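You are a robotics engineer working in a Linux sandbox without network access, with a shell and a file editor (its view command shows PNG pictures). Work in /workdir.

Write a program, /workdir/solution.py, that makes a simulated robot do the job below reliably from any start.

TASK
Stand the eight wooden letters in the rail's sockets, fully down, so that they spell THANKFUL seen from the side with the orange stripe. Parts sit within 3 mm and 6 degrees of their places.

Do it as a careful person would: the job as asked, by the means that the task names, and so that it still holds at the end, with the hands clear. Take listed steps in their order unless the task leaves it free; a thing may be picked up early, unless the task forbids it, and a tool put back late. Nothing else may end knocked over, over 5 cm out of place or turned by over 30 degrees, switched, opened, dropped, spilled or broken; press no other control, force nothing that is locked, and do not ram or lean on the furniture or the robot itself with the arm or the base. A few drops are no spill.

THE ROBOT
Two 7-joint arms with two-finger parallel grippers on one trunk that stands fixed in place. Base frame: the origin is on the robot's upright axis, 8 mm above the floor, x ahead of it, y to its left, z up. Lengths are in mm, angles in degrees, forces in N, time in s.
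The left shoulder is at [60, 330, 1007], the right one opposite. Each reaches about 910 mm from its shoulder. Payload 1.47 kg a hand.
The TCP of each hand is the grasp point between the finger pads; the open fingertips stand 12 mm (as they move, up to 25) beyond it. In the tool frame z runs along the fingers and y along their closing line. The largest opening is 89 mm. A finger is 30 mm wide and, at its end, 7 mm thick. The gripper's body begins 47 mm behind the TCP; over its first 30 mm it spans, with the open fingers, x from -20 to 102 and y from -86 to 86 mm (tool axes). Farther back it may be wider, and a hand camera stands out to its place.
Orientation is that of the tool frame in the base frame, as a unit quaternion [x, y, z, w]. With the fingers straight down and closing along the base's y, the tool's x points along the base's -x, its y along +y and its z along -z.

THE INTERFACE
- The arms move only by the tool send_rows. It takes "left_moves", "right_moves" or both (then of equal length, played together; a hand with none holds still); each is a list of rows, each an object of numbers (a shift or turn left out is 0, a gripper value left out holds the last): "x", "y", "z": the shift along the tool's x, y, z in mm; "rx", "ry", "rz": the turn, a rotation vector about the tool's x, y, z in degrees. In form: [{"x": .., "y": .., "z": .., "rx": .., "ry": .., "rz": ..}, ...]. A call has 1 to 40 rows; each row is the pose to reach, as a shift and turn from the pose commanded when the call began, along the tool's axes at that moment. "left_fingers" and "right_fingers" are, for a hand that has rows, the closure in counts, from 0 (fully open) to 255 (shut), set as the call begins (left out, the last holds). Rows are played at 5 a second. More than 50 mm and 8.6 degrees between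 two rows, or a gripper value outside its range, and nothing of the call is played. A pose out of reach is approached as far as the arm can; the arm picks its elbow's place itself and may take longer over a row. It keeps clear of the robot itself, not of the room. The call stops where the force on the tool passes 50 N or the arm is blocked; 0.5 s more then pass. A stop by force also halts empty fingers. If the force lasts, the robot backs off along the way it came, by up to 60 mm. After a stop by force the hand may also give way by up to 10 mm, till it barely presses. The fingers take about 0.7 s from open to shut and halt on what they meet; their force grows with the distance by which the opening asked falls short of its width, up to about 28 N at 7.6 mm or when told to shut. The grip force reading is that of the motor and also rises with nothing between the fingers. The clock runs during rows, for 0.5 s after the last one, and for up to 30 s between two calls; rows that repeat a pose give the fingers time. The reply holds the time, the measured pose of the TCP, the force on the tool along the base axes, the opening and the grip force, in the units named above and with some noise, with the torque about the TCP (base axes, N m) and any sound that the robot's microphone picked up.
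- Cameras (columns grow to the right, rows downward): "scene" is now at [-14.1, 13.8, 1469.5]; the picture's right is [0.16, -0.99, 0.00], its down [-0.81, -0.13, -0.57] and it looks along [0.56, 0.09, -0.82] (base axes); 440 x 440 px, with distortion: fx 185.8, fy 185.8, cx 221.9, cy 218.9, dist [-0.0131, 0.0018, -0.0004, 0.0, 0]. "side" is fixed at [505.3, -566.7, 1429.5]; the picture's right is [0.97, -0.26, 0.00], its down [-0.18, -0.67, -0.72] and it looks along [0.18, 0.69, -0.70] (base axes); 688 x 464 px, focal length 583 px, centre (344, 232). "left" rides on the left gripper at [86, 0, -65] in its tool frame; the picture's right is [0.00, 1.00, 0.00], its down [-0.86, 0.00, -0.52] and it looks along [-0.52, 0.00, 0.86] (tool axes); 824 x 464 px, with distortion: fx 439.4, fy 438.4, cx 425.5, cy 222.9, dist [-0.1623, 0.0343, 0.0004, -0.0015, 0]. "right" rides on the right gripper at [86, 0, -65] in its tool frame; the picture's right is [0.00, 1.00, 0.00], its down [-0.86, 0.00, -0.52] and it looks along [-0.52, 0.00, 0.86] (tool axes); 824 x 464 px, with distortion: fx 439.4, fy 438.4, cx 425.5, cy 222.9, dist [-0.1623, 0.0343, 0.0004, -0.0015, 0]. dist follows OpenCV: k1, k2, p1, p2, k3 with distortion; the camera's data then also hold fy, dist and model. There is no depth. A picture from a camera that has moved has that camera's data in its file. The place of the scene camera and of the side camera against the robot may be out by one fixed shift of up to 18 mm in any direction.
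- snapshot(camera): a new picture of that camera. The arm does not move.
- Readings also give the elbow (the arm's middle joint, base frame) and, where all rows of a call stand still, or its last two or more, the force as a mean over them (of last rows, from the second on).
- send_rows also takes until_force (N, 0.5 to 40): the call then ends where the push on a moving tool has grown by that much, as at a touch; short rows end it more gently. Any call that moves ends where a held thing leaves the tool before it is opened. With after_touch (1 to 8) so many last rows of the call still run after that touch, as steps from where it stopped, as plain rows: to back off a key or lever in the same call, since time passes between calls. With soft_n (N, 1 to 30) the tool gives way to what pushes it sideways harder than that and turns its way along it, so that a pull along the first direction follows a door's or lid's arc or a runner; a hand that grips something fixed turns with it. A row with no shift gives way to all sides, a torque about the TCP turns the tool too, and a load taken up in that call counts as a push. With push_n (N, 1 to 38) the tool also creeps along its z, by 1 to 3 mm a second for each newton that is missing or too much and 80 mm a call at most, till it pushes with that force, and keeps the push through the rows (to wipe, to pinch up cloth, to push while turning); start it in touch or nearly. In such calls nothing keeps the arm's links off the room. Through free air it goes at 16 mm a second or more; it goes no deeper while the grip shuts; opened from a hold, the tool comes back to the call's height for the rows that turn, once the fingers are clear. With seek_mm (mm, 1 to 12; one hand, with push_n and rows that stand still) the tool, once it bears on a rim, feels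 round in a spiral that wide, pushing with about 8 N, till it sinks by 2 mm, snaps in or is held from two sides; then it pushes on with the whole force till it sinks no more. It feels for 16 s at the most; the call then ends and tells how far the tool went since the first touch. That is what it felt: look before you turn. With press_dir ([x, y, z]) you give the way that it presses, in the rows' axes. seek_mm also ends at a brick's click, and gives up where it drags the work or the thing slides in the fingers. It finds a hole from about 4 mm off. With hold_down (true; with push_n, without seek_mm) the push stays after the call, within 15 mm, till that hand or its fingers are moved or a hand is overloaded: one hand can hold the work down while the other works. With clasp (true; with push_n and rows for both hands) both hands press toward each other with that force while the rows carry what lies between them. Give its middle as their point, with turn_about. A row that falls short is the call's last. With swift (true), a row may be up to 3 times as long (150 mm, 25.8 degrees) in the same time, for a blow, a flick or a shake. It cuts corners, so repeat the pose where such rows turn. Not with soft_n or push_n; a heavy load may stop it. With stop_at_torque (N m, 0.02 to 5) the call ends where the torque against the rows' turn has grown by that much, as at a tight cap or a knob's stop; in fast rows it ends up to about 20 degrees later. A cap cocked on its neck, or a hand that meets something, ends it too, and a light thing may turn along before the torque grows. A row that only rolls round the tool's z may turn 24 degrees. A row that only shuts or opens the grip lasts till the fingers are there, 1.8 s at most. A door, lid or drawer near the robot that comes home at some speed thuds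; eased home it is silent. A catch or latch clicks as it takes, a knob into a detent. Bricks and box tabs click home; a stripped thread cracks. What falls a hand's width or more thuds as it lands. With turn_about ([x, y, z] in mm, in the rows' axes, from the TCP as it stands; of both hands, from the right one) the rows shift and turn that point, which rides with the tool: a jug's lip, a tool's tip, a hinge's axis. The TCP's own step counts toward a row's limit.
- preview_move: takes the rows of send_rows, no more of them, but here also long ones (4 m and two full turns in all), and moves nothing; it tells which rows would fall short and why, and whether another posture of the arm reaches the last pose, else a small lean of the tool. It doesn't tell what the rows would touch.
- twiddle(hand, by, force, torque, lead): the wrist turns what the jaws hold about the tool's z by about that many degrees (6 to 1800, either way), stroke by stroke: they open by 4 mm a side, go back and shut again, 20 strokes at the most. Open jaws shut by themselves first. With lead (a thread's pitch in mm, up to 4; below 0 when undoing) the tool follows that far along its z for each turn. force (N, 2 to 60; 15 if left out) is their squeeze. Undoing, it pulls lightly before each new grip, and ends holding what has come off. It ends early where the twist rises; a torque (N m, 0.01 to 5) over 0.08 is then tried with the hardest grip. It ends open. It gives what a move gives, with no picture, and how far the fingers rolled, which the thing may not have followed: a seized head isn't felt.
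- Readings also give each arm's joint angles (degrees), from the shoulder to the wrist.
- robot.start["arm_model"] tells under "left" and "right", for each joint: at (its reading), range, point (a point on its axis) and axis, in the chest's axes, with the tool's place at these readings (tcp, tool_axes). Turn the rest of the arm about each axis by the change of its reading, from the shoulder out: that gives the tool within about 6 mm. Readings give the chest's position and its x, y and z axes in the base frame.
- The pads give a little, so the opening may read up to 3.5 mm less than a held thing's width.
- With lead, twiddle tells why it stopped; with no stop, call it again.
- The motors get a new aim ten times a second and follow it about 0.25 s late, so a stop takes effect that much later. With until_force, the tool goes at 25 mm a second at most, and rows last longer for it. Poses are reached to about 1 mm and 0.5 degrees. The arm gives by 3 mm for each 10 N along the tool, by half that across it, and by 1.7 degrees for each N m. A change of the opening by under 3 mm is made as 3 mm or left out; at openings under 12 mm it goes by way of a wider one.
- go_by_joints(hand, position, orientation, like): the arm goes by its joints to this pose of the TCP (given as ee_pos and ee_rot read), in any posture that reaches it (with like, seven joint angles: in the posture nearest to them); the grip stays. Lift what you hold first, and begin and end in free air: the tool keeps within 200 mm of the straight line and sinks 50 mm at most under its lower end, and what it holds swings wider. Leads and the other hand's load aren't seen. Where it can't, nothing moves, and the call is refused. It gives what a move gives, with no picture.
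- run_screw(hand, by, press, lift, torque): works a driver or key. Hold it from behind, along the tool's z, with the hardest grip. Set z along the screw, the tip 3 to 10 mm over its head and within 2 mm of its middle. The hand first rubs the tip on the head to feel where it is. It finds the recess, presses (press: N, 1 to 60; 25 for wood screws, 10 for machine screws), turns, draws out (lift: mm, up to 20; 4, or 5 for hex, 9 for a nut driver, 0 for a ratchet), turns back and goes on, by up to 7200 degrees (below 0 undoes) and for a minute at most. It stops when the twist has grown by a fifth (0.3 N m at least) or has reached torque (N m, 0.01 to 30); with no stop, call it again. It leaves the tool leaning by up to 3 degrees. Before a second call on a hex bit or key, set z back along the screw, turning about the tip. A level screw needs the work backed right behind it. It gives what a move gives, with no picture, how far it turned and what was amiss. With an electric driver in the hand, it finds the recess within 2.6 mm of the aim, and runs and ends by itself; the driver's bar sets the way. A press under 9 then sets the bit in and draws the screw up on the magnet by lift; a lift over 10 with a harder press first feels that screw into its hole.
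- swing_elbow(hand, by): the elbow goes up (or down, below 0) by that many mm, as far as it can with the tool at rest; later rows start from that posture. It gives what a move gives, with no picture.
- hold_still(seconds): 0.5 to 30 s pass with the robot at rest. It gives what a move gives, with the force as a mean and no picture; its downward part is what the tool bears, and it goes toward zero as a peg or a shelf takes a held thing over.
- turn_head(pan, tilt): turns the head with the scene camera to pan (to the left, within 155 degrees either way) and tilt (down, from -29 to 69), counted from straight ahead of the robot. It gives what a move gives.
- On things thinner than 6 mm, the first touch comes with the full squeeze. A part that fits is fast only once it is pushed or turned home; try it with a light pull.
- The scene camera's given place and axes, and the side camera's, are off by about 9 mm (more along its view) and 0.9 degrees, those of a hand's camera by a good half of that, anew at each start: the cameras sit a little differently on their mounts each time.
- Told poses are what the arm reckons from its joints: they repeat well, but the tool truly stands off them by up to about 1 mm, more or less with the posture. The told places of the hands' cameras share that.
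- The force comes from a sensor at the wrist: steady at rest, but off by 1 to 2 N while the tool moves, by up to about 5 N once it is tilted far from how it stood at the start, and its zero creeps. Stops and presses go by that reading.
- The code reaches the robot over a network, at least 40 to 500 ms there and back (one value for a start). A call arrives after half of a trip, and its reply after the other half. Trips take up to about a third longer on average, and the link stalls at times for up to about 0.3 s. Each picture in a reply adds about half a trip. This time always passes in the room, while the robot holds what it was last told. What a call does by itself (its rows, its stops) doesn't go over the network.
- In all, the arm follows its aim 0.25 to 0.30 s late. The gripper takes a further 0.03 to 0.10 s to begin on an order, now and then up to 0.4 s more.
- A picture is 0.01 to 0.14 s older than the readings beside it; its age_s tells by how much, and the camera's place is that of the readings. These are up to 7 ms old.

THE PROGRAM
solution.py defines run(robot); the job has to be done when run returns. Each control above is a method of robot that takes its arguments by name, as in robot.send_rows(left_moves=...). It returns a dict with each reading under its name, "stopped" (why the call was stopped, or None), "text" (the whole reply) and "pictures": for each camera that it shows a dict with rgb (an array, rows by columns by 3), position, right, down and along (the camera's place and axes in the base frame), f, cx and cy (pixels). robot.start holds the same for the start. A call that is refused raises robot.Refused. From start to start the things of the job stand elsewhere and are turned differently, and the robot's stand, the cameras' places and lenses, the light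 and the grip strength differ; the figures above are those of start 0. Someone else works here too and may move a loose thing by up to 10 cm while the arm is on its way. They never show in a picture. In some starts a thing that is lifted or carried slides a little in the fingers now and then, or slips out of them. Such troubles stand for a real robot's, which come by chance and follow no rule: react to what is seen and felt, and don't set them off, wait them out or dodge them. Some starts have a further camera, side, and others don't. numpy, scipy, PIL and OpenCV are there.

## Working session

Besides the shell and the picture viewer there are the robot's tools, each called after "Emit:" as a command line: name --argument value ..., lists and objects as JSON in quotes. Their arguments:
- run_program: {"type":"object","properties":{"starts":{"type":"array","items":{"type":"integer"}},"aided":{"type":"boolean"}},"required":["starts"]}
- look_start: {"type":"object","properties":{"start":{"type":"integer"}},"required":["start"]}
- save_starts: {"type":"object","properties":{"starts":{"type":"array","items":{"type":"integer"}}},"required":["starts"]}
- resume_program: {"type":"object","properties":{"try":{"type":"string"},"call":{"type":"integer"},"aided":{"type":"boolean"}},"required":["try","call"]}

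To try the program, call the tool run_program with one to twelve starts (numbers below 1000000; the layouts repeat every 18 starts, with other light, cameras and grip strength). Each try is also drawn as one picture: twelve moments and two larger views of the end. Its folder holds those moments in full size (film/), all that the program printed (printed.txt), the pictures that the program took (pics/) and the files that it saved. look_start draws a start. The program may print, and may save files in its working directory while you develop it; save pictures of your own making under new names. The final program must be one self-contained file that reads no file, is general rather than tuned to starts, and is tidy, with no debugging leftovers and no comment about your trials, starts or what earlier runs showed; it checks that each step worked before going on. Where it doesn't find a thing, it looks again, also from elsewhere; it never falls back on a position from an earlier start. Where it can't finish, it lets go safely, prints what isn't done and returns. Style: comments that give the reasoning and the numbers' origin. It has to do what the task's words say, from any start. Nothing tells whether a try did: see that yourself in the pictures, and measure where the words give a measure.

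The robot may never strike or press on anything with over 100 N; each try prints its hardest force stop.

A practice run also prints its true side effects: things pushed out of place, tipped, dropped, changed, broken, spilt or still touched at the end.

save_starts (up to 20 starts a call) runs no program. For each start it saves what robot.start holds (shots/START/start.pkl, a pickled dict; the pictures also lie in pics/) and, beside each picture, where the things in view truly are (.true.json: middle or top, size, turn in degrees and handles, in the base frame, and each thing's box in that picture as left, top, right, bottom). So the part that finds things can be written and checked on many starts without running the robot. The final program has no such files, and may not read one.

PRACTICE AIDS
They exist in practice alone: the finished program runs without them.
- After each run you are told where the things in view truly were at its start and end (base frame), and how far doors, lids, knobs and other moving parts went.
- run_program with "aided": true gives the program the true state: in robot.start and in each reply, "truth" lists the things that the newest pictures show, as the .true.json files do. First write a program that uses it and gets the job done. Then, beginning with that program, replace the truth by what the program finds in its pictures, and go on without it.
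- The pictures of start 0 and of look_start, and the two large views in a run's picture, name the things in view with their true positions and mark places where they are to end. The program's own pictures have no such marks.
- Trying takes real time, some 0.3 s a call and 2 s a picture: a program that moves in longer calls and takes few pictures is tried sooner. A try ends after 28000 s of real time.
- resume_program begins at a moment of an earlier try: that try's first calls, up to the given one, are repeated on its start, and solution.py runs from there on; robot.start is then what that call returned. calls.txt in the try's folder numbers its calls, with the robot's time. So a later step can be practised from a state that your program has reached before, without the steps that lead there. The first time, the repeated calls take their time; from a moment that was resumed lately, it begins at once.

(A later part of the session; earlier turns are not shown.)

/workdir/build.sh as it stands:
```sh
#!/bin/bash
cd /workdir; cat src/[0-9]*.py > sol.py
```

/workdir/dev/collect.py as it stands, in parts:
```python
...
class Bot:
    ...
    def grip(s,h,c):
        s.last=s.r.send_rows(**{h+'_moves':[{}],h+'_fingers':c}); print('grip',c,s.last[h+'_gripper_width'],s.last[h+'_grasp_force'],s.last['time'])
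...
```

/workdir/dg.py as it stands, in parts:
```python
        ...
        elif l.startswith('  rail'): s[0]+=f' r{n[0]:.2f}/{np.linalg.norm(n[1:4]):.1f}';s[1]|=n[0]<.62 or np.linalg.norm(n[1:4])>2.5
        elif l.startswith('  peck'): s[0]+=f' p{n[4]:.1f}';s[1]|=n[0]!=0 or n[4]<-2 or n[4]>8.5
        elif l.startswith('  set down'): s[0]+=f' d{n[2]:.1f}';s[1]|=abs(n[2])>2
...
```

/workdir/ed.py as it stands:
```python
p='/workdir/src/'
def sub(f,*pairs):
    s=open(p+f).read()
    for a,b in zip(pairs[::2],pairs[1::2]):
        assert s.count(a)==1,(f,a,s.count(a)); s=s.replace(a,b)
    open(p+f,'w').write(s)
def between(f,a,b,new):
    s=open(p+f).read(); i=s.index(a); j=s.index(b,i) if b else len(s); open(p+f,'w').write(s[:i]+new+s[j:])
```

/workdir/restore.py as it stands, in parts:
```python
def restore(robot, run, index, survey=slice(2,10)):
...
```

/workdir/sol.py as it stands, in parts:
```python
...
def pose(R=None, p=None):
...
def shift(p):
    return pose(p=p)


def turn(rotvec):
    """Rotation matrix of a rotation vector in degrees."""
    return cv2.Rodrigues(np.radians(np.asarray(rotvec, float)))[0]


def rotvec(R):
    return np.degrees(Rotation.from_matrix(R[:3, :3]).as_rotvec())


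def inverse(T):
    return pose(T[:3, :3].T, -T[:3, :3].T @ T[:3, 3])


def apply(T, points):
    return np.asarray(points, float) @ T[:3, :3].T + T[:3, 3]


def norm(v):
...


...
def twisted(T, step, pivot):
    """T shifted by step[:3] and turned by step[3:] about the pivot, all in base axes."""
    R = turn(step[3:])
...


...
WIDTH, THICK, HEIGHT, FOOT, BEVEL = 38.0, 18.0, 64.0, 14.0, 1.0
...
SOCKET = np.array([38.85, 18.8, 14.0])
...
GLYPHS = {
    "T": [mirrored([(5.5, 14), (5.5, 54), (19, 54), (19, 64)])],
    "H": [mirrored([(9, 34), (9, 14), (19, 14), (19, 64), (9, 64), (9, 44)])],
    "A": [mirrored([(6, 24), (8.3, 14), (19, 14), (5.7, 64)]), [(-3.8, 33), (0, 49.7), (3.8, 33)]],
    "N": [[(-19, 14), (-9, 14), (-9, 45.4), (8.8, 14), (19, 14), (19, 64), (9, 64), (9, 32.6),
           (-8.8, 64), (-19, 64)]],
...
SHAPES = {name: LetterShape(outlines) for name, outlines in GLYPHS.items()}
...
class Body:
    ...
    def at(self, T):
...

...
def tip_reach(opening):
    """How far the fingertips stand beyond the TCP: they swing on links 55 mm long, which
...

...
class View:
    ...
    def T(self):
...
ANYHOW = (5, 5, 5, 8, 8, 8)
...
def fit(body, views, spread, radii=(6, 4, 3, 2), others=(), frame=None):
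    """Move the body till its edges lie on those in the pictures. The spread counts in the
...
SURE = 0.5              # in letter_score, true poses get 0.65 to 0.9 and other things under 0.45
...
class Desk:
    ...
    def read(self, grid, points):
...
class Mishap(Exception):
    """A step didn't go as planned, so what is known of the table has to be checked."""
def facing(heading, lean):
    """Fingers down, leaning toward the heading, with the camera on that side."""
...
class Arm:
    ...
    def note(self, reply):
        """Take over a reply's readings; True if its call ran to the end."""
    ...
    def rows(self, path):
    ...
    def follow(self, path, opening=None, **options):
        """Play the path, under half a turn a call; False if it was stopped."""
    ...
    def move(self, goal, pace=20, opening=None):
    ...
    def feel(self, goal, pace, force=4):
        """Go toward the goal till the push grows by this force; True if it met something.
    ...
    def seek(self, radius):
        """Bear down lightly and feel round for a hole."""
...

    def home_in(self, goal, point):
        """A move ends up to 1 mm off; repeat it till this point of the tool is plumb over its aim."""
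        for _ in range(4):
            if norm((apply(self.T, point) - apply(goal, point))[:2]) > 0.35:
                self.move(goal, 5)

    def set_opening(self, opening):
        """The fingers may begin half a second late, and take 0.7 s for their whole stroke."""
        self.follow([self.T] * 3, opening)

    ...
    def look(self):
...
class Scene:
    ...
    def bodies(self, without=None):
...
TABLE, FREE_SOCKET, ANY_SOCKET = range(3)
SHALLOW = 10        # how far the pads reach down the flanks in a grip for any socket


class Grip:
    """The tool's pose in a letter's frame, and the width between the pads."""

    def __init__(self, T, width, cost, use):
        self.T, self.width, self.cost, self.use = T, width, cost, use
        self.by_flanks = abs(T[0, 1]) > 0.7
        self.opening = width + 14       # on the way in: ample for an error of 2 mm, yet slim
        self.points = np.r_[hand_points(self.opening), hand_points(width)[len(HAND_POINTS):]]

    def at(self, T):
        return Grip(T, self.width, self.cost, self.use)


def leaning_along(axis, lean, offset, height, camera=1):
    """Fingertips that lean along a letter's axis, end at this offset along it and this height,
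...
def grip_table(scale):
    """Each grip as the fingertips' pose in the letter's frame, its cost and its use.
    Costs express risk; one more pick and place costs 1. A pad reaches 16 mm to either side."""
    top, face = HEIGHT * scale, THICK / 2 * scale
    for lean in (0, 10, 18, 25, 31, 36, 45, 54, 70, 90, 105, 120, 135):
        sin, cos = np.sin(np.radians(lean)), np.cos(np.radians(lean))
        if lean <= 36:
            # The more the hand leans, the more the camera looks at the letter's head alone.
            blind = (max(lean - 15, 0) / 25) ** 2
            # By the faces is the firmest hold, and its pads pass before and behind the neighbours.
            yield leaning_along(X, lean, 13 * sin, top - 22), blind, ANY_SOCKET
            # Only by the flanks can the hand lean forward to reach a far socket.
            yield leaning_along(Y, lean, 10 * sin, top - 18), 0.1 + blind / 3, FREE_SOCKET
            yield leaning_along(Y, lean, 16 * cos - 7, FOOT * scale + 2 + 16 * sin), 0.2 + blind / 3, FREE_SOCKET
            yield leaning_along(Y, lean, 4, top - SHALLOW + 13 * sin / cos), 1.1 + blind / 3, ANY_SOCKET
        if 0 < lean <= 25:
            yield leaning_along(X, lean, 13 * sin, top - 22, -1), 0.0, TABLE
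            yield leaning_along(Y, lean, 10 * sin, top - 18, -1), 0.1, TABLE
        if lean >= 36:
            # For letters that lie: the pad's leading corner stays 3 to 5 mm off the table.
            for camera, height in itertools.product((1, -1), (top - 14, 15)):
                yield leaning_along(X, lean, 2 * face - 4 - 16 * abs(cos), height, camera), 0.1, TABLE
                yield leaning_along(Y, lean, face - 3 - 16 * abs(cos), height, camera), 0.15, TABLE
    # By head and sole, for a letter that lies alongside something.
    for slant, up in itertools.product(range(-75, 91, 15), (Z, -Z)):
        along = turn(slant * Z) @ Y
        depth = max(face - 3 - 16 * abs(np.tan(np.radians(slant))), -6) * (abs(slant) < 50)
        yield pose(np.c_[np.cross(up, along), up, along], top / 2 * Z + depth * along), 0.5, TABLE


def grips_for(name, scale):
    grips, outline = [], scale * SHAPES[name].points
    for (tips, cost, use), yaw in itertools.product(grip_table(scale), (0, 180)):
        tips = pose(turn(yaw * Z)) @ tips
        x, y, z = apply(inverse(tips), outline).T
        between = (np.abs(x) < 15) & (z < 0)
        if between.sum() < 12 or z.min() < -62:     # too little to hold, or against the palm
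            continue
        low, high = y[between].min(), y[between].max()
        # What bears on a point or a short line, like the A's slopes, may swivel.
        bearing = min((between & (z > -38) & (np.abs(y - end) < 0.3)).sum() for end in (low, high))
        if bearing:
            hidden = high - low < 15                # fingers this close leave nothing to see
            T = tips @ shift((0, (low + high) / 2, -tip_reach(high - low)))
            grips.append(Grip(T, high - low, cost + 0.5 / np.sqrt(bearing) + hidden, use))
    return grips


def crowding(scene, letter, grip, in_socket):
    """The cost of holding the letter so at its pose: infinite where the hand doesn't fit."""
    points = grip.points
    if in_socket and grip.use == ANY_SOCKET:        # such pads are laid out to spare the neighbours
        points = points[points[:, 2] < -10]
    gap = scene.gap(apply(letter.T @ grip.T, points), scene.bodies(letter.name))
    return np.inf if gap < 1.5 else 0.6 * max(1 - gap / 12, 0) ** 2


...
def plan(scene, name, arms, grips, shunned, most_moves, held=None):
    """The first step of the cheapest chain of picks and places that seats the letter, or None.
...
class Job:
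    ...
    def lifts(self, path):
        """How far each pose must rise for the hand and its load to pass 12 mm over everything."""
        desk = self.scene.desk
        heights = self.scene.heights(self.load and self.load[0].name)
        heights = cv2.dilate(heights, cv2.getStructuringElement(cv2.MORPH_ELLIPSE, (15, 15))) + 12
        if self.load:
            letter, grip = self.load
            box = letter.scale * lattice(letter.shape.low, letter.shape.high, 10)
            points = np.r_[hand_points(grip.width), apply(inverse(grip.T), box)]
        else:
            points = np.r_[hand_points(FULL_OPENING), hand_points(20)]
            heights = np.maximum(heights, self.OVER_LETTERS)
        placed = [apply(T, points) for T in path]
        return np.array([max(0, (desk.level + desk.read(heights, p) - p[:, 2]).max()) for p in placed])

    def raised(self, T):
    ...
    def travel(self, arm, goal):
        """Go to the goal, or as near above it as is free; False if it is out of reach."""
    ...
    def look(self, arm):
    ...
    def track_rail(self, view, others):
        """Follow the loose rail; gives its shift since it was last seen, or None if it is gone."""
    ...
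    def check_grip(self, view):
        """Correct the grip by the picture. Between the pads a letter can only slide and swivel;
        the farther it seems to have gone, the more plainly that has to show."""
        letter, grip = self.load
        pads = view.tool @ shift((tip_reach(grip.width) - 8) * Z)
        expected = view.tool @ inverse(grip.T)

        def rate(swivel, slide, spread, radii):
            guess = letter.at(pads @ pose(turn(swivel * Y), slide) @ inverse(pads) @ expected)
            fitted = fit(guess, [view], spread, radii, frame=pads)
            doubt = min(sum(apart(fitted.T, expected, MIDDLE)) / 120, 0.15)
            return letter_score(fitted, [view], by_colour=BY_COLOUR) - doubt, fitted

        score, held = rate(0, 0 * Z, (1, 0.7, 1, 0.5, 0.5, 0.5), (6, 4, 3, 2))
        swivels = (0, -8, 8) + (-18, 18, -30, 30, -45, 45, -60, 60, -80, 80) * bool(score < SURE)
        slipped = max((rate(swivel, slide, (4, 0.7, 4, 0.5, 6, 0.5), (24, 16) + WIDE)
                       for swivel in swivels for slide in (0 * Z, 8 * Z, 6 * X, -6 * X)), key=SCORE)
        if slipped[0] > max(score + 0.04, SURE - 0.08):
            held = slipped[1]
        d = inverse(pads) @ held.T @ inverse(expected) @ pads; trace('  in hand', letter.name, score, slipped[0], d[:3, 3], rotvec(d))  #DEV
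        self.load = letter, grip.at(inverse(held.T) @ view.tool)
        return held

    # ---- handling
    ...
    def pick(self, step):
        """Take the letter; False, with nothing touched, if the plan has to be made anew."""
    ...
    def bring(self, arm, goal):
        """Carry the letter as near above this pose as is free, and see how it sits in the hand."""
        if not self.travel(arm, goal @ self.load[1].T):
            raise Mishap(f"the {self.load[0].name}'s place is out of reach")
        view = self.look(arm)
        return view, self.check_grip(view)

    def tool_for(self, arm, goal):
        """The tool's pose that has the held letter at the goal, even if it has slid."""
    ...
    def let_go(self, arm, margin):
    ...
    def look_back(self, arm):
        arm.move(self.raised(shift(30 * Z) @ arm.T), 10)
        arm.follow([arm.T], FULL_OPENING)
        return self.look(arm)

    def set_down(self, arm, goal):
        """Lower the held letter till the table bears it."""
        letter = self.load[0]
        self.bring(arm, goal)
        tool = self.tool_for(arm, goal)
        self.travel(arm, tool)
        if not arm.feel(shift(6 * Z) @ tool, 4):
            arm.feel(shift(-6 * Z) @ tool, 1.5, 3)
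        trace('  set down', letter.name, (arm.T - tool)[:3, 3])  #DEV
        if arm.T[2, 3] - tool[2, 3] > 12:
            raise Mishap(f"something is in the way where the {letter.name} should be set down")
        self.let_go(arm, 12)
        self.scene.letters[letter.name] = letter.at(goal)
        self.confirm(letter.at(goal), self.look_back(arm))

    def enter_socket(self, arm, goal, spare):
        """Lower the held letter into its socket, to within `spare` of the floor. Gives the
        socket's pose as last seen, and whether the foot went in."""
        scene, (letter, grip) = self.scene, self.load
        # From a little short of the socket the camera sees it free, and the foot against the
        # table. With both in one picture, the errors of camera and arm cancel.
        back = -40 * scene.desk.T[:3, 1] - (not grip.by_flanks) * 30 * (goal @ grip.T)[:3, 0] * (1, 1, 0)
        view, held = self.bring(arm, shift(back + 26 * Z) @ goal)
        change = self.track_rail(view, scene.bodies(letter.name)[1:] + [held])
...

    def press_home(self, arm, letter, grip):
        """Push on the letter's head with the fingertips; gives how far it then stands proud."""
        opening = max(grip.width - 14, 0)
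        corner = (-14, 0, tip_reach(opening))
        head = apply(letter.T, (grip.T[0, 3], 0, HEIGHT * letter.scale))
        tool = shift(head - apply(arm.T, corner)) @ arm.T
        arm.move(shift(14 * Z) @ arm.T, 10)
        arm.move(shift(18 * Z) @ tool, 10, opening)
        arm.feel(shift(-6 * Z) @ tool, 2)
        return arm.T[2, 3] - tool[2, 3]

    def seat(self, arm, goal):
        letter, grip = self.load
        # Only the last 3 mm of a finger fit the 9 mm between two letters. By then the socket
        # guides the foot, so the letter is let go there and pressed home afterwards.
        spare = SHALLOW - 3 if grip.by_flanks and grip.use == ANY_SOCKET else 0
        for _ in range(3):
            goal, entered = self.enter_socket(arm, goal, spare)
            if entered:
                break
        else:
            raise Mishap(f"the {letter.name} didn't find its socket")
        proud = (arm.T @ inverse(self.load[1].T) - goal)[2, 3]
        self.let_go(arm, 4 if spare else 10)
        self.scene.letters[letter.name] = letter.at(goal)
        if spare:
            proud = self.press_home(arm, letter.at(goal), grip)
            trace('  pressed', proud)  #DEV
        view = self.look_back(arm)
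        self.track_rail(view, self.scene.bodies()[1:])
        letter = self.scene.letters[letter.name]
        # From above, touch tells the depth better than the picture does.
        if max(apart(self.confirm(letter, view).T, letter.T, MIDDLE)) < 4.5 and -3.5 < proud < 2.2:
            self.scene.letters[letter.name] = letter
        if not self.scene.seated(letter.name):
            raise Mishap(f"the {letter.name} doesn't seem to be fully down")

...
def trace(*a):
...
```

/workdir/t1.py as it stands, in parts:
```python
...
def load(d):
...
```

```bash
cd /workdir && grep snapshot runs/016_start114/calls.txt | sed -n 26p; cat > exp2.py <<'E'

def run(robot):
    job=restore(robot,'016_start114',25)
    sc=job.scene
    step=plan(sc,'K',job.arms,job.grips['K'],job.shunned,1);arm=step.arm
    job.pick(step);letter,grip=job.load;goal=step.goal
    for S in (1,2):
      for off in ((1,0,0),(0,1,0),(-1,0,0),(0,-1,0),(1.4,1.4,0),(-1.4,-1.4,0),(0,2,0)):
        view,held=job.bring(arm,shift(-40*sc.desk.T[:3,1]+26*Z)@goal)
        g0=goal;goal=job.track_rail(view,sc.bodies('K')[1:]+[held])@goal
        free=fit(held,[view],ANYHOW)
        print('   -> rail',(goal-g0)[:2,3],'tilt',rotvec(inverse(view.tool@inverse(grip.T))@free.T).round(1))
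        job.load=letter,grip;job.check_grip(view)
        tool=job.tool_for(arm,goal);depth=14*letter.scale;sole=inverse(job.load[1].T)[:3,3]
        job.travel(arm,tool)
        aim=shift(off)@tool
        arm.feel(shift((depth+4)*Z)@aim,4);arm.home_in(shift((depth+3)*Z)@aim,sole)
        arm.feel(shift(7*Z)@aim,0.8,3);out=[(arm.T-tool)[:3,3].round(1)]
        if S==1:
            for r in (0.8,1.5,2.3):
                if arm.T[2,3]-tool[2,3]<9: break
                here=shift((arm.T[2,3]-aim[2,3])*Z)@aim
                arm.follow([shift(r*turn(a*Z)@X)@here for a in range(0,361,40)]+[here],push_n=3,press_dir=(-arm.T[2,:3]).tolist());out.append((arm.T-tool)[:3,3].round(1))
        elif arm.T[2,3]-tool[2,3]>9:
            arm.seek(2.5);out.append((arm.T-tool)[:3,3].round(1))
        print(S,off[:2],*out,end='')
        arm.move(shift(25*Z)@arm.T,5)
E
cat sol.py restore.py exp2.py > solution.py
```

```text
150 279.8 s snapshot
```

Emit:
resume_program --try "016_start114" --call 150

```text
start 114: the program ran to its end; ended at 706 s after 185 calls; force stops 0; side effects: word k is still touched; picture: runs/017_start114/film.png
truly, at the start (base frame, mm): letter rail middle [747.0, 73.0, 747.0], turned -78.0 degrees; wooden letter middle [579.0, -38.0, 766.0], turned 58.0 degrees; wooden letter middle [595.0, 168.0, 742.0], turned -52.0 degrees; wooden letter middle [678.0, -12.0, 766.0], turned 67.0 degrees; wooden letter middle [565.0, 234.0, 766.0], turned -17.0 degrees; wooden letter middle [570.0, 30.0, 766.0], turned 134.0 degrees; wooden letter middle [688.0, -217.0, 766.0], turned 71.0 degrees; wooden letter middle [593.0, 364.0, 766.0], turned -174.0 degrees; wooden letter middle [638.0, 82.0, 742.0], turned -112.0 degrees; thread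 spool middle [777.0, 364.0, 757.0], turned 9.0 degrees; thread spool middle [826.0, 380.0, 757.0], turned 9.0 degrees
truly, at the end (base frame, mm): letter rail middle [755.0, 52.0, 747.0], turned -77.0 degrees; wooden letter middle [718.0, 221.0, 781.0], turned 103.0 degrees; wooden letter middle [596.0, 166.0, 742.0], turned -55.0 degrees; wooden letter middle [740.0, 125.0, 781.0], turned 103.0 degrees; wooden letter middle [750.0, 76.0, 781.0], turned -77.0 degrees; wooden letter middle [760.0, 31.0, 832.0], turned -78.0 degrees; wooden letter middle [771.0, -20.0, 781.0], turned -77.0 degrees; wooden letter middle [593.0, 364.0, 766.0], turned -174.0 degrees; wooden letter middle [638.0, 82.0, 742.0], turned -112.0 degrees; leaflet middle [898.0, 119.0, 865.0], turned -82.0 degrees; thread spool middle [859.0, -152.0, 757.0], turned 9.0 degrees; thread spool middle [907.0, -136.0, 757.0], turned 9.0 degrees; thread spool middle [957.0, -136.0, 757.0], turned 9.0 degrees; thread spool middle [1006.0, -120.0, 757.0], turned 9.0 degrees; thread spool middle [777.0, 364.0, 757.0], turned 9.0 degrees; large wooden pumpkin middle [788.0, -280.0, 755.0], turned -26.0 degrees
   -> rail [-0.04  1.09] tilt [ 0.3 -0.5  0.6]
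1 (1, 0) [ 0.4  0.1 11.3] [ 2.2 -0.6  9.4] [1.1 0.1 9.4] [ 0.4 -0.2  8.8]   -> rail [-0.38 -0.25] tilt [ 0.  -6.7  0. ]
1 (0, 1) [-0.   1.4  6.7]   -> rail [ 0.77 -3.22] tilt [  0.6 -10.4  -0.2]
1 (-1, 0) [-1.2 -0.4 15.7] [-1.   1.1 16.1] [-1.4  0.1 15.2] [-0.6 -0.2 14.2]   -> rail [-0.48  3.84] tilt [-3.4  2.5 -0.1]
1 (0, -1) [ 0.4 -2.2 14.5] [ 0.2 -1.1 14.5] [-0.4 -0.8 13.9] [ 0.1 -0.9 13.5]   -> rail [0.07 1.57] tilt [1.2 2.3 2.3]
1 (1.4, 1.4) [ 1.7  0.9 16.5] [ 1.7  1.4 15.7] [ 1.3  1.2 14.2] [ 1.5  2.1 13.7]   -> rail [0.56 5.37] tilt [-4.8  1.9 -0.7]
1 (-1.4, -1.4) [-1.6 -2.2 14.1] [-0.9 -2.  13.9] [-2.  -0.4 13.6] [-0.9 -1.5 13.5]   -> rail [0.74 0.19] tilt [-4.3 -0.   3.3]
1 (0, 2) [-0.5  1.3 16.1] [ 0.7  1.6 15.5] [-0.3  2.6 14.3] [ 0.4  2.4 13.6]   -> rail [0.62 5.04] tilt [0.3 0.1 1. ]
2 (1, 0) [ 1.2 -0.8 17. ] [ 2.7 -0.4 13.9]   -> rail [1.02 1.14] tilt [0.4 0.3 0.9]
2 (0, 1) [-0.   0.7 17.7] [ 1.5  3.4 13.9]   -> rail [-1.38 -3.3 ] tilt [ 1.3 -1.7  3.3]
2 (-1, 0) [-0.8  0.2 16. ] [ 2.7  1.4 13.3]   -> rail [1.49 0.7 ] tilt [ 2.2  0.  -2.7]
2 (0, -1) [-0.1 -1.9 16. ] [ 1.  -6.5 12.9]   -> rail [ 1.62 -4.61] tilt [-3.2  1.1 -1.7]
2 (1.4, 1.4) [ 2.1  0.8 15.8] [ 3.1  3.2 12.7]   -> rail [-1.53 -2.23] tilt [-3.6  1.1 -1.1]
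2 (-1.4, -1.4) [-1.2 -0.4 16.6] [ 0.3 -4.7 12.3]   -> rail [ 1.81 -1.58] tilt [-2.7  1.7 -2.5]
2 (0, 2) [-0.1  1.5 14.9] [ 1.   3.5 12. ]
```

```bash
cd /workdir && cat > exp2.py <<'E'

def run(robot):
    job=restore(robot,'016_start114',25)
    sc=job.scene
    step=plan(sc,'K',job.arms,job.grips['K'],job.shunned,1);arm=step.arm
    job.pick(step);letter,grip=job.load;goal=step.goal
    def go(T):
        r=robot.send_rows(**arm.rows([T]*3));arm.note(r);return np.r_[r['left_ft_force'],r['left_ft_torque']]
    for off in ((0,0,0),(1,0,0),(0,1,0),(-1,0,0),(0,-1,0),(2,0,0),(0,2,0),(-2,0,0),(0,-2,0),(2,2,0),(0,0,0)):
        view,held=job.bring(arm,shift(-40*sc.desk.T[:3,1]+26*Z)@goal)
        g0=goal;goal=job.track_rail(view,sc.bodies('K')[1:]+[held])@goal
        free=fit(held,[view],ANYHOW)
        print('   -> rail',(goal-g0)[:2,3].round(1),'tilt',rotvec(inverse(view.tool@inverse(grip.T))@free.T).round(1))
        job.load=letter,grip;job.check_grip(view)
        tool=job.tool_for(arm,goal);depth=14*letter.scale;sole=inverse(job.load[1].T)[:3,3];R=goal[:3,:3]
        job.travel(arm,tool)
        aim=shift(R@off)@tool
        arm.feel(shift((depth+4)*Z)@aim,4);go(shift((depth+4)*Z)@aim);w0=go(shift((depth+3)*Z)@aim);fz=[];xy=[]
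        for h in np.arange(2,-6,-1.):
            w=go(shift((depth+h)*Z)@aim)-w0;fz.append(w[2]);xy.append(((apply(arm.T,sole)-apply(aim,sole))@R)[:2])
            if w[2]>1.5: break
        m=1000*w[3:]-np.cross(arm.T[:3,:3]@sole,w[:3])
        print(off[:2],h,np.array(fz[-4:]),'err',xy[-1].round(1),'sd',np.std(xy,0).round(1),'F',(w[:3]@R).round(1),'at',(np.array([-m[1],m[0],0])@R/max(w[2],.5))[:2].round(),w[3:],end='')
        arm.move(shift(25*Z)@arm.T,5)
E
cat sol.py restore.py exp2.py > solution.py
```

```text
(no output)
```

Emit:
resume_program --try "016_start114" --call 150

```text
start 114: the program ran to its end; ended at 545 s after 190 calls; force stops 0; side effects: word k is still touched; picture: runs/018_start114/film.png
truly, at the start (base frame, mm): letter rail middle [747.0, 73.0, 747.0], turned -78.0 degrees; wooden letter middle [579.0, -38.0, 766.0], turned 58.0 degrees; wooden letter middle [595.0, 168.0, 742.0], turned -52.0 degrees; wooden letter middle [678.0, -12.0, 766.0], turned 67.0 degrees; wooden letter middle [565.0, 234.0, 766.0], turned -17.0 degrees; wooden letter middle [570.0, 30.0, 766.0], turned 134.0 degrees; wooden letter middle [688.0, -217.0, 766.0], turned 71.0 degrees; wooden letter middle [593.0, 364.0, 766.0], turned -174.0 degrees; wooden letter middle [638.0, 82.0, 742.0], turned -112.0 degrees; thread spool middle [777.0, 364.0, 757.0], turned 9.0 degrees; thread spool middle [826.0, 380.0, 757.0], turned 9.0 degrees
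truly, at the end (base frame, mm): letter rail middle [748.0, 66.0, 747.0], turned -78.0 degrees; wooden letter middle [711.0, 235.0, 781.0], turned 103.0 degrees; wooden letter middle [596.0, 166.0, 742.0], turned -55.0 degrees; wooden letter middle [732.0, 138.0, 781.0], turned 102.0 degrees; wooden letter middle [742.0, 90.0, 781.0], turned -78.0 degrees; wooden letter middle [753.0, 43.0, 818.0], turned -77.0 degrees; wooden letter middle [763.0, -7.0, 781.0], turned -78.0 degrees; wooden letter middle [593.0, 364.0, 766.0], turned -174.0 degrees; wooden letter middle [638.0, 82.0, 742.0], turned -112.0 degrees; leaflet middle [898.0, 119.0, 865.0], turned -82.0 degrees; thread spool middle [859.0, -152.0, 757.0], turned 9.0 degrees; thread spool middle [907.0, -136.0, 757.0], turned 9.0 degrees; thread spool middle [957.0, -136.0, 757.0], turned 9.0 degrees; thread spool middle [1006.0, -120.0, 757.0], turned 9.0 degrees; large wooden pumpkin middle [788.0, -280.0, 755.0], turned -26.0 degrees; thread spool middle [777.0, 364.0, 757.0], turned 9.0 degrees
   -> rail [0.1 1.1] tilt [ 0.2 -0.4  0.2]
(0, 0) -5.0 [-0.5  0.1  0.2 -0.2] err [-0.3 -0.1] sd [0.5 0.4] F [ 0.3 -0.1 -0.2] at [-125.   49.] [ 0.04 -0.01  0.01]   -> rail [-0.3  0.1] tilt [ 0.2 -0.4  0.1]
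(1, 0) -5.0 [ 0.2  0.7 -0.3 -0.4] err [ 1.1 -0. ] sd [0.5 0.6] F [-0.2 -0.3 -0.4] at [-34. 146.] [ 0.04 -0.04  0.  ]   -> rail [ 0.4 -2. ] tilt [ 0.2 -2.2  0.3]
(0, 1) -5.0 [-0.1 -0.4  0.2  0. ] err [0.2 0.7] sd [0.4 0.6] F [ 0.3  0.4 -0. ] at [-152. -263.] [0.03 0.11 0.02]   -> rail [1.3 0.2] tilt [ 0.2 -2.3  0.3]
(-1, 0) -5.0 [0.1 0.1 0.  1.8] err [0.1 0. ] sd [0.4 0.4] F [0.2 0.7 1.8] at [35. -7.] [-0.07 -0.07  0.01]   -> rail [0. 0.] tilt [ 0.1 -6.3  0.1]
(0, -1) -5.0 [-0.1  0.2  0.1  0.3] err [-0.4  0.4] sd [0.5 0.4] F [-1.5  0.4  0.3] at [ 38. -90.] [ 0.11  0.03 -0.01]   -> rail [ 0.1 -1.1] tilt [ 0.1 -6.3  0. ]
(2, 0) -4.0 [-0.1 -0.1  0.6  2.9] err [0.  0.4] sd [0.2 0.7] F [-0.3  1.1  2.9] at [ 10. -20.] [ 0.01 -0.05  0.03]   -> rail [-0.3 -0.1] tilt [ 0.1 -6.4 -0. ]
(0, 2) -3.0 [ 0.3 -0.3 -0.3  2.7] err [ 0.1 -0.2] sd [0.3 0.2] F [-0.2  1.   2.7] at [-10. -13.] [ 0.06 -0.05 -0.01]   -> rail [0.3 0.3] tilt [ 0.1 -6.4 -0.1]
(-2, 0) -5.0 [ 0.   0.4 -0.4  0.9] err [-0.6  0.8] sd [0.3 0.6] F [ 0.9 -0.8  0.9] at [-40.  40.] [-0.04  0.02 -0.02]   -> rail [0.2 0.7] tilt [-0.1 -6.5 -0.2]
(0, -2) -4.0 [-0.1 -0.1  0.9  3.5] err [-1.3  0.3] sd [0.6 0.5] F [0.2 1.9 3.5] at [ -3. -10.] [ 0.03 -0.14 -0.06]   -> rail [-0.3  0.2] tilt [ 1.2 -6.8 -0.2]
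(2, 2) -3.0 [0.  0.  0.4 2.4] err [0.  0.1] sd [0.3 0.2] F [0.2 0.5 2.4] at [-20. -31.] [0.03 0.03 0.01]   -> rail [-0.2 -0. ] tilt [ 1.2 -6.9 -0.2]
(0, 0) -5.0 [ 0.2 -0.1  0.  -0.8] err [0.2 0.1] sd [0.4 0.4] F [-1.1  0.  -0.8] at [-120.   88.] [ 0.16 -0.01  0.01]
```

```bash
cd /workdir && cat > exp2.py <<'E'

def run(robot):
    job=restore(robot,'016_start114',25)
    sc=job.scene
    step=plan(sc,'K',job.arms,job.grips['K'],job.shunned,1);arm=step.arm
    tool=shift(20*Z)@job.raised(step.goal@step.grip.T);job.travel(arm,tool);sole=np.array([0,0,70.])
    def e(): return apply(arm.T,sole)-apply(tool,sole)
    def rel(path,**k): arm.follow([shift(p)@arm.T for p in path],**k);return e()
    def show(n,E): print(n,' | '.join('%.1f %.1f %.1f'%tuple(x) for x in E))
    show('still',[rel([0*Z]*2) for i in range(6)])
    show('down1',[rel([-Z]*2) for i in range(8)])
    show('up1',[rel([Z]*2) for i in range(8)])
    show('down/up8',[rel([s*Z*k for k in range(1,9)]) for s in (-1,1)*4])
    show('x.3',[rel([.3*X]*2) for i in range(6)]+[rel([-.3*X]*2) for i in range(6)])
    show('y.3',[rel([.3*Y]*2) for i in range(6)]+[rel([-.3*Y]*2) for i in range(6)])
    show('hold',[(arm.note(robot.hold_still(seconds=1)),e())[1] for i in range(4)])
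E
cat sol.py restore.py exp2.py > solution.py
```

```text
(no output)
```

Emit:
resume_program --try "016_start114" --call 150

```text
start 114: the program ran to its end; ended at 359 s after 62 calls; force stops 0; side effects: none; picture: runs/019_start114/film.png
truly, at the start (base frame, mm): letter rail middle [747.0, 73.0, 747.0], turned -78.0 degrees; wooden letter middle [579.0, -38.0, 766.0], turned 58.0 degrees; wooden letter middle [595.0, 168.0, 742.0], turned -52.0 degrees; wooden letter middle [678.0, -12.0, 766.0], turned 67.0 degrees; wooden letter middle [565.0, 234.0, 766.0], turned -17.0 degrees; wooden letter middle [570.0, 30.0, 766.0], turned 134.0 degrees; wooden letter middle [688.0, -217.0, 766.0], turned 71.0 degrees; wooden letter middle [593.0, 364.0, 766.0], turned -174.0 degrees; wooden letter middle [638.0, 82.0, 742.0], turned -112.0 degrees; thread spool middle [777.0, 364.0, 757.0], turned 9.0 degrees; thread spool middle [826.0, 380.0, 757.0], turned 9.0 degrees
truly, at the end (base frame, mm): letter rail middle [746.0, 69.0, 747.0], turned -78.0 degrees; wooden letter middle [710.0, 238.0, 781.0], turned 102.0 degrees; wooden letter middle [596.0, 166.0, 742.0], turned -55.0 degrees; wooden letter middle [731.0, 141.0, 781.0], turned 102.0 degrees; wooden letter middle [741.0, 93.0, 781.0], turned -78.0 degrees; wooden letter middle [570.0, 30.0, 766.0], turned 134.0 degrees; wooden letter middle [761.0, -4.0, 781.0], turned -78.0 degrees; wooden letter middle [593.0, 364.0, 766.0], turned -174.0 degrees; wooden letter middle [638.0, 82.0, 742.0], turned -112.0 degrees; leaflet middle [898.0, 119.0, 865.0], turned -82.0 degrees; thread spool middle [859.0, -152.0, 757.0], turned 9.0 degrees; thread spool middle [907.0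, -136.0, 757.0], turned 9.0 degrees; thread spool middle [957.0, -136.0, 757.0], turned 9.0 degrees; thread spool middle [1006.0, -120.0, 757.0], turned 9.0 degrees; thread spool middle [777.0, 364.0, 757.0], turned 9.0 degrees; large wooden pumpkin middle [788.0, -280.0, 755.0], turned -26.0 degrees
still -0.2 0.2 0.0 | -0.2 0.2 0.0 | -0.2 0.2 0.0 | -0.2 0.2 0.0 | -0.2 0.2 0.0 | -0.2 0.2 0.0
down1 -0.3 0.7 -1.1 | -0.3 0.3 -2.2 | -0.1 0.7 -3.3 | -0.3 0.6 -4.2 | -0.3 0.5 -5.1 | -0.5 0.6 -6.2 | -0.2 0.5 -7.1 | -0.1 0.5 -8.0
up1 -0.2 0.6 -7.1 | -0.4 0.5 -5.9 | -0.1 0.4 -4.6 | -0.2 0.4 -3.6 | -0.1 0.3 -2.7 | 0.0 0.4 -1.3 | 0.0 0.3 -0.4 | -0.2 0.2 0.3
down/up8 -0.3 0.1 -8.5 | -0.5 0.3 0.3 | -0.5 0.1 -7.6 | 0.0 0.4 0.1 | -0.2 0.3 -8.0 | -0.3 0.3 -0.1 | -0.5 0.0 -7.8 | -0.3 0.6 -0.1
x.3 -0.3 0.6 -0.3 | 0.2 0.1 0.0 | 1.2 0.4 0.2 | 1.1 0.5 0.2 | 1.1 0.5 0.2 | 1.1 0.4 0.2 | 1.1 0.5 0.2 | 1.1 0.5 0.2 | 1.1 0.4 0.2 | 0.2 0.3 0.2 | 0.3 0.2 0.1 | 0.3 0.2 0.2
y.3 0.3 0.2 0.2 | 0.0 1.3 0.3 | 0.0 1.3 0.3 | 0.0 1.3 0.3 | 0.0 2.2 0.2 | 0.0 2.2 0.1 | 0.0 2.2 0.1 | 0.1 1.3 0.1 | 0.1 1.3 0.1 | 0.1 1.3 0.1 | 0.1 1.3 0.1 | 0.2 0.2 0.1
hold 0.2 0.2 0.1 | 0.2 0.2 0.1 | 0.2 0.2 0.1 | 0.2 0.2 0.1
```

```bash
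cd /workdir && cat > exp2.py <<'E'

def run(robot):
    job=restore(robot,'016_start114',25)
    sc=job.scene;out=[];rng=np.random.default_rng(0)
    step=plan(sc,'K',job.arms,job.grips['K'],job.shunned,1);arm=step.arm
    for tool in (step.goal@step.grip.T,pose(facing(-90,0),[680,200,900])):
        tool=shift(20*Z)@job.raised(tool);job.travel(arm,tool);c=np.zeros(3);rec=[]
        def to(*ps):
            nonlocal c
            arm.follow([shift(p-c)@arm.T for p in ps]);c=ps[-1];rec.append((c,arm.T,arm.joints))
        for ax in (X,Y,Z):
            for k in range(16): to(c+.2*ax,c+.2*ax)
        for k in range(30):
            p=rng.uniform(-3,3,3);to(p,p)
        for k in range(30):
            p=rng.uniform(-3,3,3);to(*[p+h*Z for h in (6,4.5,3,1.5,0)])
        out.append((tool,rec))
    pickle.dump(out,open('rec.pkl','wb'))
E
cat sol.py restore.py exp2.py > solution.py
```

```text
(no output)
```

Emit:
resume_program --try "016_start114" --call 150

```text
start 114: the program ran to its end; ended at 545 s after 222 calls; force stops 0; side effects: none; picture: runs/020_start114/film.png
truly, at the start (base frame, mm): letter rail middle [747.0, 73.0, 747.0], turned -78.0 degrees; wooden letter middle [579.0, -38.0, 766.0], turned 58.0 degrees; wooden letter middle [595.0, 168.0, 742.0], turned -52.0 degrees; wooden letter middle [678.0, -12.0, 766.0], turned 67.0 degrees; wooden letter middle [565.0, 234.0, 766.0], turned -17.0 degrees; wooden letter middle [570.0, 30.0, 766.0], turned 134.0 degrees; wooden letter middle [688.0, -217.0, 766.0], turned 71.0 degrees; wooden letter middle [593.0, 364.0, 766.0], turned -174.0 degrees; wooden letter middle [638.0, 82.0, 742.0], turned -112.0 degrees; thread spool middle [777.0, 364.0, 757.0], turned 9.0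 degrees; thread spool middle [826.0, 380.0, 757.0], turned 9.0 degrees
truly, at the end (base frame, mm): letter rail middle [746.0, 69.0, 747.0], turned -78.0 degrees; wooden letter middle [710.0, 238.0, 781.0], turned 102.0 degrees; wooden letter middle [596.0, 166.0, 742.0], turned -55.0 degrees; wooden letter middle [731.0, 141.0, 781.0], turned 102.0 degrees; wooden letter middle [741.0, 93.0, 781.0], turned -78.0 degrees; wooden letter middle [570.0, 30.0, 766.0], turned 134.0 degrees; wooden letter middle [761.0, -4.0, 781.0], turned -78.0 degrees; wooden letter middle [593.0, 364.0, 766.0], turned -174.0 degrees; wooden letter middle [638.0, 82.0, 742.0], turned -112.0 degrees; leaflet middle [898.0, 119.0, 865.0], turned -82.0 degrees; thread spool middle [777.0, 364.0, 757.0], turned 9.0 degrees; thread spool middle [826.0, 380.0, 757.0], turned 9.0 degrees; thread spool middle [876.0, 380.0, 757.0], turned 9.0 degrees; small wooden pumpkin middle [687.0, -286.0, 750.0], turned -116.0 degrees; thread spool middle [859.0, -152.0, 757.0], turned 9.0 degrees; thread spool middle [907.0, -136.0, 757.0], turned 9.0 degrees
```

```bash
cd /workdir && cat > t13.py <<'E'
from t1 import *
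for tool,rec in pickle.load(open('runs/020_start114/rec.pkl','rb')):
    C=np.array([r[0] for r in rec]);M=np.array([r[1][:3,3] for r in rec]);S=np.array([apply(r[1],70*Z) for r in rec])
    for a in range(3): print(M[16*a:16*a+16,a].round(1))
    for sl in (slice(48,78),slice(78,108)):
        print('sd tcp',(M-C)[sl].std(0),'sole',(S-C)[sl].std(0),'comb',abs(np.exp(2j*np.pi*M[sl]).mean(0)),'rot',np.array([rotvec(r[1]@inverse(tool)) for r in rec[sl]]).std(0))
    print(np.array([r[2] for r in rec[16:26]]))
E
python t13.py
```

```text
[743.6 743.6 744.7 744.7 744.7 744.7 745.7 745.7 745.7 745.7 746.9 746.8 746.8 746.8 746.8 747.5]
[42.2 43.2 43.3 43.3 43.3 43.3 44.3 44.1 44.1 44.1 44.1 44.7 44.9 44.9 45.8 45.8]
[875.9 875.9 877.3 877.1 877.1 877.1 877.1 878.2 878.  878.  878.  879.3 879.1 879.1 879.1 879.1]
sd tcp [0.26 0.34 0.33] sole [0.26 0.34 0.34] comb [0.12 0.36 0.2 ] rot [0.02 0.06 0.02]
sd tcp [0.25 0.26 0.25] sole [0.25 0.26 0.25] comb [0.1  0.14 0.19] rot [0. 0. 0.]
[[ 59.2  63.  -58.4  68.6  44.1  50.4  19. ]
 [ 59.3  62.9 -58.4  68.8  44.1  50.2  18.9]
 [ 59.3  62.9 -58.4  68.8  44.1  50.2  18.9]
 [ 59.3  62.9 -58.4  68.8  44.1  50.2  18.9]
 [ 59.3  62.9 -58.4  68.8  44.1  50.2  18.9]
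 [ 59.3  62.9 -58.4  68.8  44.1  50.2  18.9]
 [ 59.3  62.8 -58.4  69.   44.1  50.2  18.8]
 [ 59.3  62.8 -58.4  69.   44.1  50.1  18.8]
 [ 59.3  62.8 -58.4  69.   44.1  50.1  18.8]
 [ 59.3  62.8 -58.4  69.   44.1  50.1  18.8]]
[679.7 679.7 679.7 680.1 680.1 680.1 681.3 681.2 681.2 681.2 681.2 682.2 682.1 682.1 682.1 682.1]
[200.6 200.6 200.6 200.7 200.6 201.7 201.6 201.6 201.6 201.6 202.9 202.8 202.8 202.8 203.7 203.6]
[920.4 920.4 921.4 921.2 921.2 921.3 921.3 922.5 922.4 922.4 922.5 922.4 923.4 923.3 923.3 923.3]
sd tcp [0.24 0.28 0.31] sole [0.24 0.28 0.31] comb [0.18 0.08 0.17] rot [0. 0. 0.]
sd tcp [0.21 0.22 0.32] sole [0.22 0.22 0.32] comb [0.34 0.09 0.23] rot [0.   0.03 0.  ]
[[ 38.6  41.9 -41.   74.4  27.3  73.6 -92.5]
 [ 38.4  42.1 -40.9  74.   27.3  73.7 -92.5]
 [ 38.4  42.1 -40.9  74.   27.3  73.7 -92.5]
 [ 38.4  42.1 -40.9  74.   27.3  73.7 -92.5]
 [ 38.4  42.1 -40.9  74.   27.3  73.7 -92.5]
 [ 38.3  42.  -40.9  74.2  27.3  73.7 -92.6]
 [ 38.3  42.  -40.9  74.1  27.3  73.7 -92.6]
 [ 38.3  42.  -40.9  74.1  27.3  73.7 -92.6]
 [ 38.3  42.  -40.9  74.1  27.3  73.7 -92.6]
 [ 38.3  42.  -40.9  74.1  27.3  73.7 -92.6]]
```

```bash
cd /workdir && python - <<'E'
from ed import *
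between('50_arm.py','    def home_in','    def set_opening','''    def at_height(self, z):
        return shift((z - self.T[2, 3]) * Z) @ self.T

    def plumb(self, point, target):
        """Bring a point below the TCP right over the target. Places are reached only to about
        a millimetre, so this is done by a tilt, which is too slight to matter otherwise."""
        for _ in range(3):
            error = (target - apply(self.T, point)) * (1, 1, 0)
            if norm(error) > 1.8:
                self.follow([shift(error) @ self.T] * 2)
            elif norm(error) > 0.2:
                tilt = np.degrees(np.cross(Z, error) / (self.T[2, :3] @ point))
                self.follow([twisted(self.T, np.r_[0, 0, 0, tilt], self.T[:3, 3])] * 2)

''')
between('70_job.py','    def enter_socket','    def press_home','''    def line_up(self, arm, goal):
        """The socket's pose, measured anew together with the letter's in the hand. From a little
        short of the socket one picture shows both, so the errors of camera and arm cancel."""
        scene, (letter, grip) = self.scene, self.load
        back = -40 * scene.desk.T[:3, 1] - (not grip.by_flanks) * 30 * (goal @ grip.T)[:3, 0] * (1, 1, 0)
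        view = self.bring(arm, shift(back + 26 * Z) @ goal)
        score, held = self.check_grip(view)
        if score < SURE - 0.17:
            raise Mishap(f"the {letter.name} sits askew in the fingers")
        change = self.track_rail(view, scene.bodies(letter.name)[1:] + [held])
        if change is None:
            raise Mishap("the rail isn't where it was")
        return change @ goal

    def enter_socket(self, arm, goal, insist):
        """Get the held letter's foot into the socket's mouth; False if it stays on the rim."""
        letter, grip = self.load
        tool, sole = self.tool_for(arm, goal), inverse(grip.T)[:3, 3]
        depth = SOCKET[2] * letter.scale
        rim = tool[2, 3] + depth
        if not self.travel(arm, tool) or arm.feel(shift((depth + 3) * Z) @ tool, 4):
            trace('  met something', (arm.T - tool)[:3, 3])  #DEV
            return False
        # Play and bevel forgive nearly a millimetre. Tries beside that only touch lightly,
        # since bearing on the rim swivels the letter and drags the rail.
        for aside in ((0, 0, 0), (0, 1, 0), (0, -1, 0), (1, 0, 0), (-1, 0, 0)):
            arm.plumb(sole, apply(goal, aside))
            e = apply(arm.T, sole) - apply(goal, aside)  #DEV
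            if arm.feel(arm.at_height(rim - 6), 0.8, 3) and insist and arm.opening > 5:
                trace('  peck', letter.name, 9, 0, apply(arm.T, sole) - goal[:3, 3], e[:2])  #DEV
                arm.seek(3)
            trace('  peck', letter.name, *aside[:2], apply(arm.T, sole) - apply(goal, aside), e[:2])  #DEV
            if arm.opening < 5:
                raise Mishap(f"the {letter.name} slipped out of the fingers")
            # On the rim, the bevel and the give of pads and arm can feign a depth of 3 mm.
            entered = arm.T[2, 3] < rim - 4.2
            if entered or insist:
                return entered
            arm.move(arm.at_height(rim + 2.5), 3)
        return False

''')
between('70_job.py','        for _ in range(3):\n            goal, ent','        self.let_go(arm, 4 if','''        for insist in (False, bool(spare), True):
            goal = self.line_up(arm, goal)
            if self.enter_socket(arm, goal, insist):
                break
        else:
            raise Mishap(f"the {letter.name} didn't find its socket")
        floor = (goal @ self.load[1].T)[2, 3]
        arm.feel(arm.at_height(floor + (spare or -5)), 1.5, 6)
        proud = arm.T[2, 3] - floor
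        trace('  floor', proud)  #DEV
''')
sub('70_job.py','''is free, and see how it sits in the hand."""''','''is free, and take a picture there."""''',
'''        view = self.look(arm)
        return view, self.check_grip(view)
''','''        return self.look(arm)
''','''        self.bring(arm, goal)
        tool =''','''        self.check_grip(self.bring(arm, goal))
        tool =''','''        return held
''','''        return score, held
''','''            held = slipped[1]
        d = inverse(pads) @ held.T @ inverse(expected) @ pads; trace('  in hand', letter.name, score, slipped[0]''','''            score, held = slipped
        d = inverse(pads) @ held.T @ inverse(expected) @ pads; trace('  in hand', letter.name, s0, slipped[0]''',
'''        score, held = rate(0, 0 * Z, (1, 0.7, 1, 0.5, 0.5, 0.5), (6, 4, 3, 2))
''','''        # If it hasn't slid, its distance is known better than one picture could tell.
        score, held = rate(0, 0 * Z, (1, 0.7, 0.1, 0.5, 0.5, 0.5), (6, 4, 3, 2))
        s0 = score  #DEV
''')
between('60_plan.py',"        # What bears on a point",'def crowding','''        # What bears on a point or a short line may swivel, and between slopes it also twists.
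        near_tips = between & (z > -38)
        bearing = min((near_tips & (np.abs(y - end) < 0.3)).sum() for end in (low, high))
        squarely = (np.abs(normals @ tips[:3, 1]) > 0.99).any(1) & (np.minimum(y - low, high - y) < 0.3)
        if bearing:
            hidden = high - low < 15                # fingers this close leave nothing to see
            risk = 0.5 / np.sqrt(bearing) + hidden + 2 * (not (near_tips & squarely).any())
            T = tips @ shift((0, (low + high) / 2, -tip_reach(high - low)))
            grips.append(Grip(T, high - low, cost + risk, use))
    return grips


''')
sub('60_plan.py','grips, outline = [], scale * SHAPES[name].points','grips, outline, normals = [], scale * SHAPES[name].points, SHAPES[name].normals')
s=open('dg.py').read()
s=s.replace("""s[0]+=f' p{n[4]:.1f}';s[1]|=n[0]!=0 or n[4]<-2 or n[4]>8.5""","""s[0]+=f' p{n[4]:.1f}'+'S'*(n[0]==9);s[1]|=n[0]!=0 or n[1]!=0
        elif l.startswith('  floor'): s[0]+=f' f{n[0]:.1f}';s[1]|=abs(n[0])>2 and abs(n[0]-7)>1""")
open('dg.py','w').write(s)
E
./build.sh; cp sol.py solution.py; export OMP_NUM_THREADS=1; python t5.py 0 3 6 > v/a.txt 2>&1 & python t5.py 7 8 11 > v/b.txt 2>&1; wait; cut -c1-260 v/a.txt v/b.txt
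```

```text
0 14 15 s: F:W31f N:W25f A:T25a K:W31a T T:T18a H H H:T18a L L L:W31f U U:W31a
3 14 16 s: F:T10a K:T10a U:T25a N N:T18a H H H:W18f T:W18a A A:T25a L L L:T0a
6 13 14 s: N:T18a A:T18a T:W0a F F:W25f K:W18a H H H:T10a L L L:W25f U:W36a
7 12 16 s: F:W18f U:T18a N:W25f T:T25a A:T31a K:W18a H H H:T18a L L L:T10a
8 12 14 s: N:W18f F:W10f T:W25f A:T18a K:T0a U:W31a L L L:T0a H H H:T31a
11 14 12 s: U:W18f K:W18f F:T18a T T:W31f A:W25f N N:T31a L L L:T10a H H H:W25a
```

```bash
cd /workdir && python - <<'E'
from ed import *
sub('60_plan.py','''SHALLOW = 10        # how far the pads reach down the flanks in a grip for any socket
''','''# Some grips have to let go this far above the socket's floor, where it already guides the foot.
SPARE = 7
''','''    """The tool's pose in a letter's frame, and the width between the pads."""

    def __init__(self, T, width, cost, use):
        self.T, self.width, self.cost, self.use = T, width, cost, use
''','''    """The tool's pose in a letter's frame, and the width between the pads."""

    def __init__(self, T, width, cost, use, spare=0):
        self.T, self.width, self.cost, self.use, self.spare = T, width, cost, use, spare
''','Grip(T, self.width, self.cost, self.use)','Grip(T, self.width, self.cost, self.use, self.spare)',
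'''            yield leaning_along(Y, lean, 4, top - SHALLOW + 13 * sin / cos), 1.1 + blind / 3, ANY_SOCKET
''','''            # By the ends of the foot, the fingers stop over the rail.
            corner = SOCKET[2] * scale - SPARE
            yield leaning_along(Y, lean, 13 * cos - 6, corner + 13 * sin), 0.7 + blind / 3, FREE_SOCKET, SPARE
            # Only the last 3 mm of a finger fit the 9 mm between two letters.
            corner = top - SPARE - 3
            yield leaning_along(Y, lean, 4, corner + 13 * sin / cos), 1.1 + blind / 3, ANY_SOCKET, SPARE
''','for (tips, cost, use), yaw','for (tips, cost, *use), yaw','cost + risk, use))','cost + risk, *use))',
'its cost and its use.','its cost, use and spare.')
between('70_job.py','    def press_home','        for insist in','''    def press_home(self, arm, letter):
        """Push on the letter's head with the fingertips; gives how far it then stands proud."""
        head = letter.scale * np.array([x for x, z in GLYPHS[letter.name][0] if z == HEIGHT])
        opening = max(np.ptp(head) - 14, 0)
        middle = apply(letter.T, ((head.min() + head.max()) / 2, 0, HEIGHT * letter.scale))
        tool = shift(middle - apply(arm.T, (-14, 0, tip_reach(opening)))) @ arm.T   # their lower corners
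        arm.move(arm.at_height(tool[2, 3] + 16), 10)
        arm.move(shift(18 * Z) @ tool, 10, opening)
        arm.feel(shift(-6 * Z) @ tool, 2)
        return arm.T[2, 3] - tool[2, 3]

    def seat(self, arm, goal):
        letter, spare = self.load[0], self.load[1].spare
''')
sub('70_job.py','self.press_home(arm, letter.at(goal), grip)','self.press_home(arm, letter.at(goal))')
E
./build.sh; cp sol.py solution.py; export OMP_NUM_THREADS=1; python t5.py 0 3 6 > v/a.txt 2>&1 & python t5.py 7 8 11 > v/b.txt 2>&1; wait; cut -c1-260 v/a.txt v/b.txt
```

```text
0 14 12 s: F:W31f N:W25f A:T25a K:W31a T T:T18a H H H:T18a L L L:W31f U U:W31a
3 14 13 s: F:T10a K:T10a U:T25a N N:T18a H H H:W18f T:W18a A A:T25a L L L:T0a
6 13 17 s: N:T18a A:T18a T:W0a F F:W25f K:W18a H H H:T10a L L L:W25f U:W36a
7 12 14 s: F:W18f U:T18a N:W25f T:T25a A:T31a K:W18a H H H:T18a L L L:T10a
8 12 11 s: N:W18f F:W10f T:W25f A:T18a K:T0a U:W31a L L L:T0a H H H:T31a
11 14 16 s: U:W18f K:W18f F:T18a T T:W31f A:W25f N N:T31a L L L:T10a H H H:W25a
```

```bash
cd /workdir && python - <<'E'
from ed import *
sub('70_job.py','''to pass 12 mm over everything."""''','''to pass over everything."""''',
'''(15, 15))) + 12
''','''(15, 15)))
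''','''apply(inverse(grip.T), box)]
''','''apply(inverse(grip.T), box)]
            heights += np.where(heights > 0, 22, 12)    # it may slide down by the pads' depth
''','''np.maximum(heights, self.OVER_LETTERS)''','''np.maximum(heights + 12, self.OVER_LETTERS)''')
E
./build.sh; cp sol.py solution.py; n=$(grep -n "picture 35" runs/016_start111/log.txt | cut -d: -f1); sed -n "$n,+5p" runs/016_start111/log.txt | sed -E 's/\[[ 0-9-]+\]//; s/ +/ /g' | cut -c1-150
```

```text
 picture 35
 refit H [0.86 0.86] [633.4 20.66 753.01] [-0.07 0.54 -1.29] 0.12
 l 418.90 [642.6 52.6 855.8] 53.50 [0.5, 1.0, 0.3] 
 l 423.60 [642. 53.4 779.6] 53.50 [0.2, 1.2, 0.1] 
 l 424.80 [642. 52.6 775. ] 53.50 [0.3, 1.4, 0.4] 
 l 426.60 [642.2 52.6 775. ] 0.00 [0.1, 1.2, 0.1] 
```

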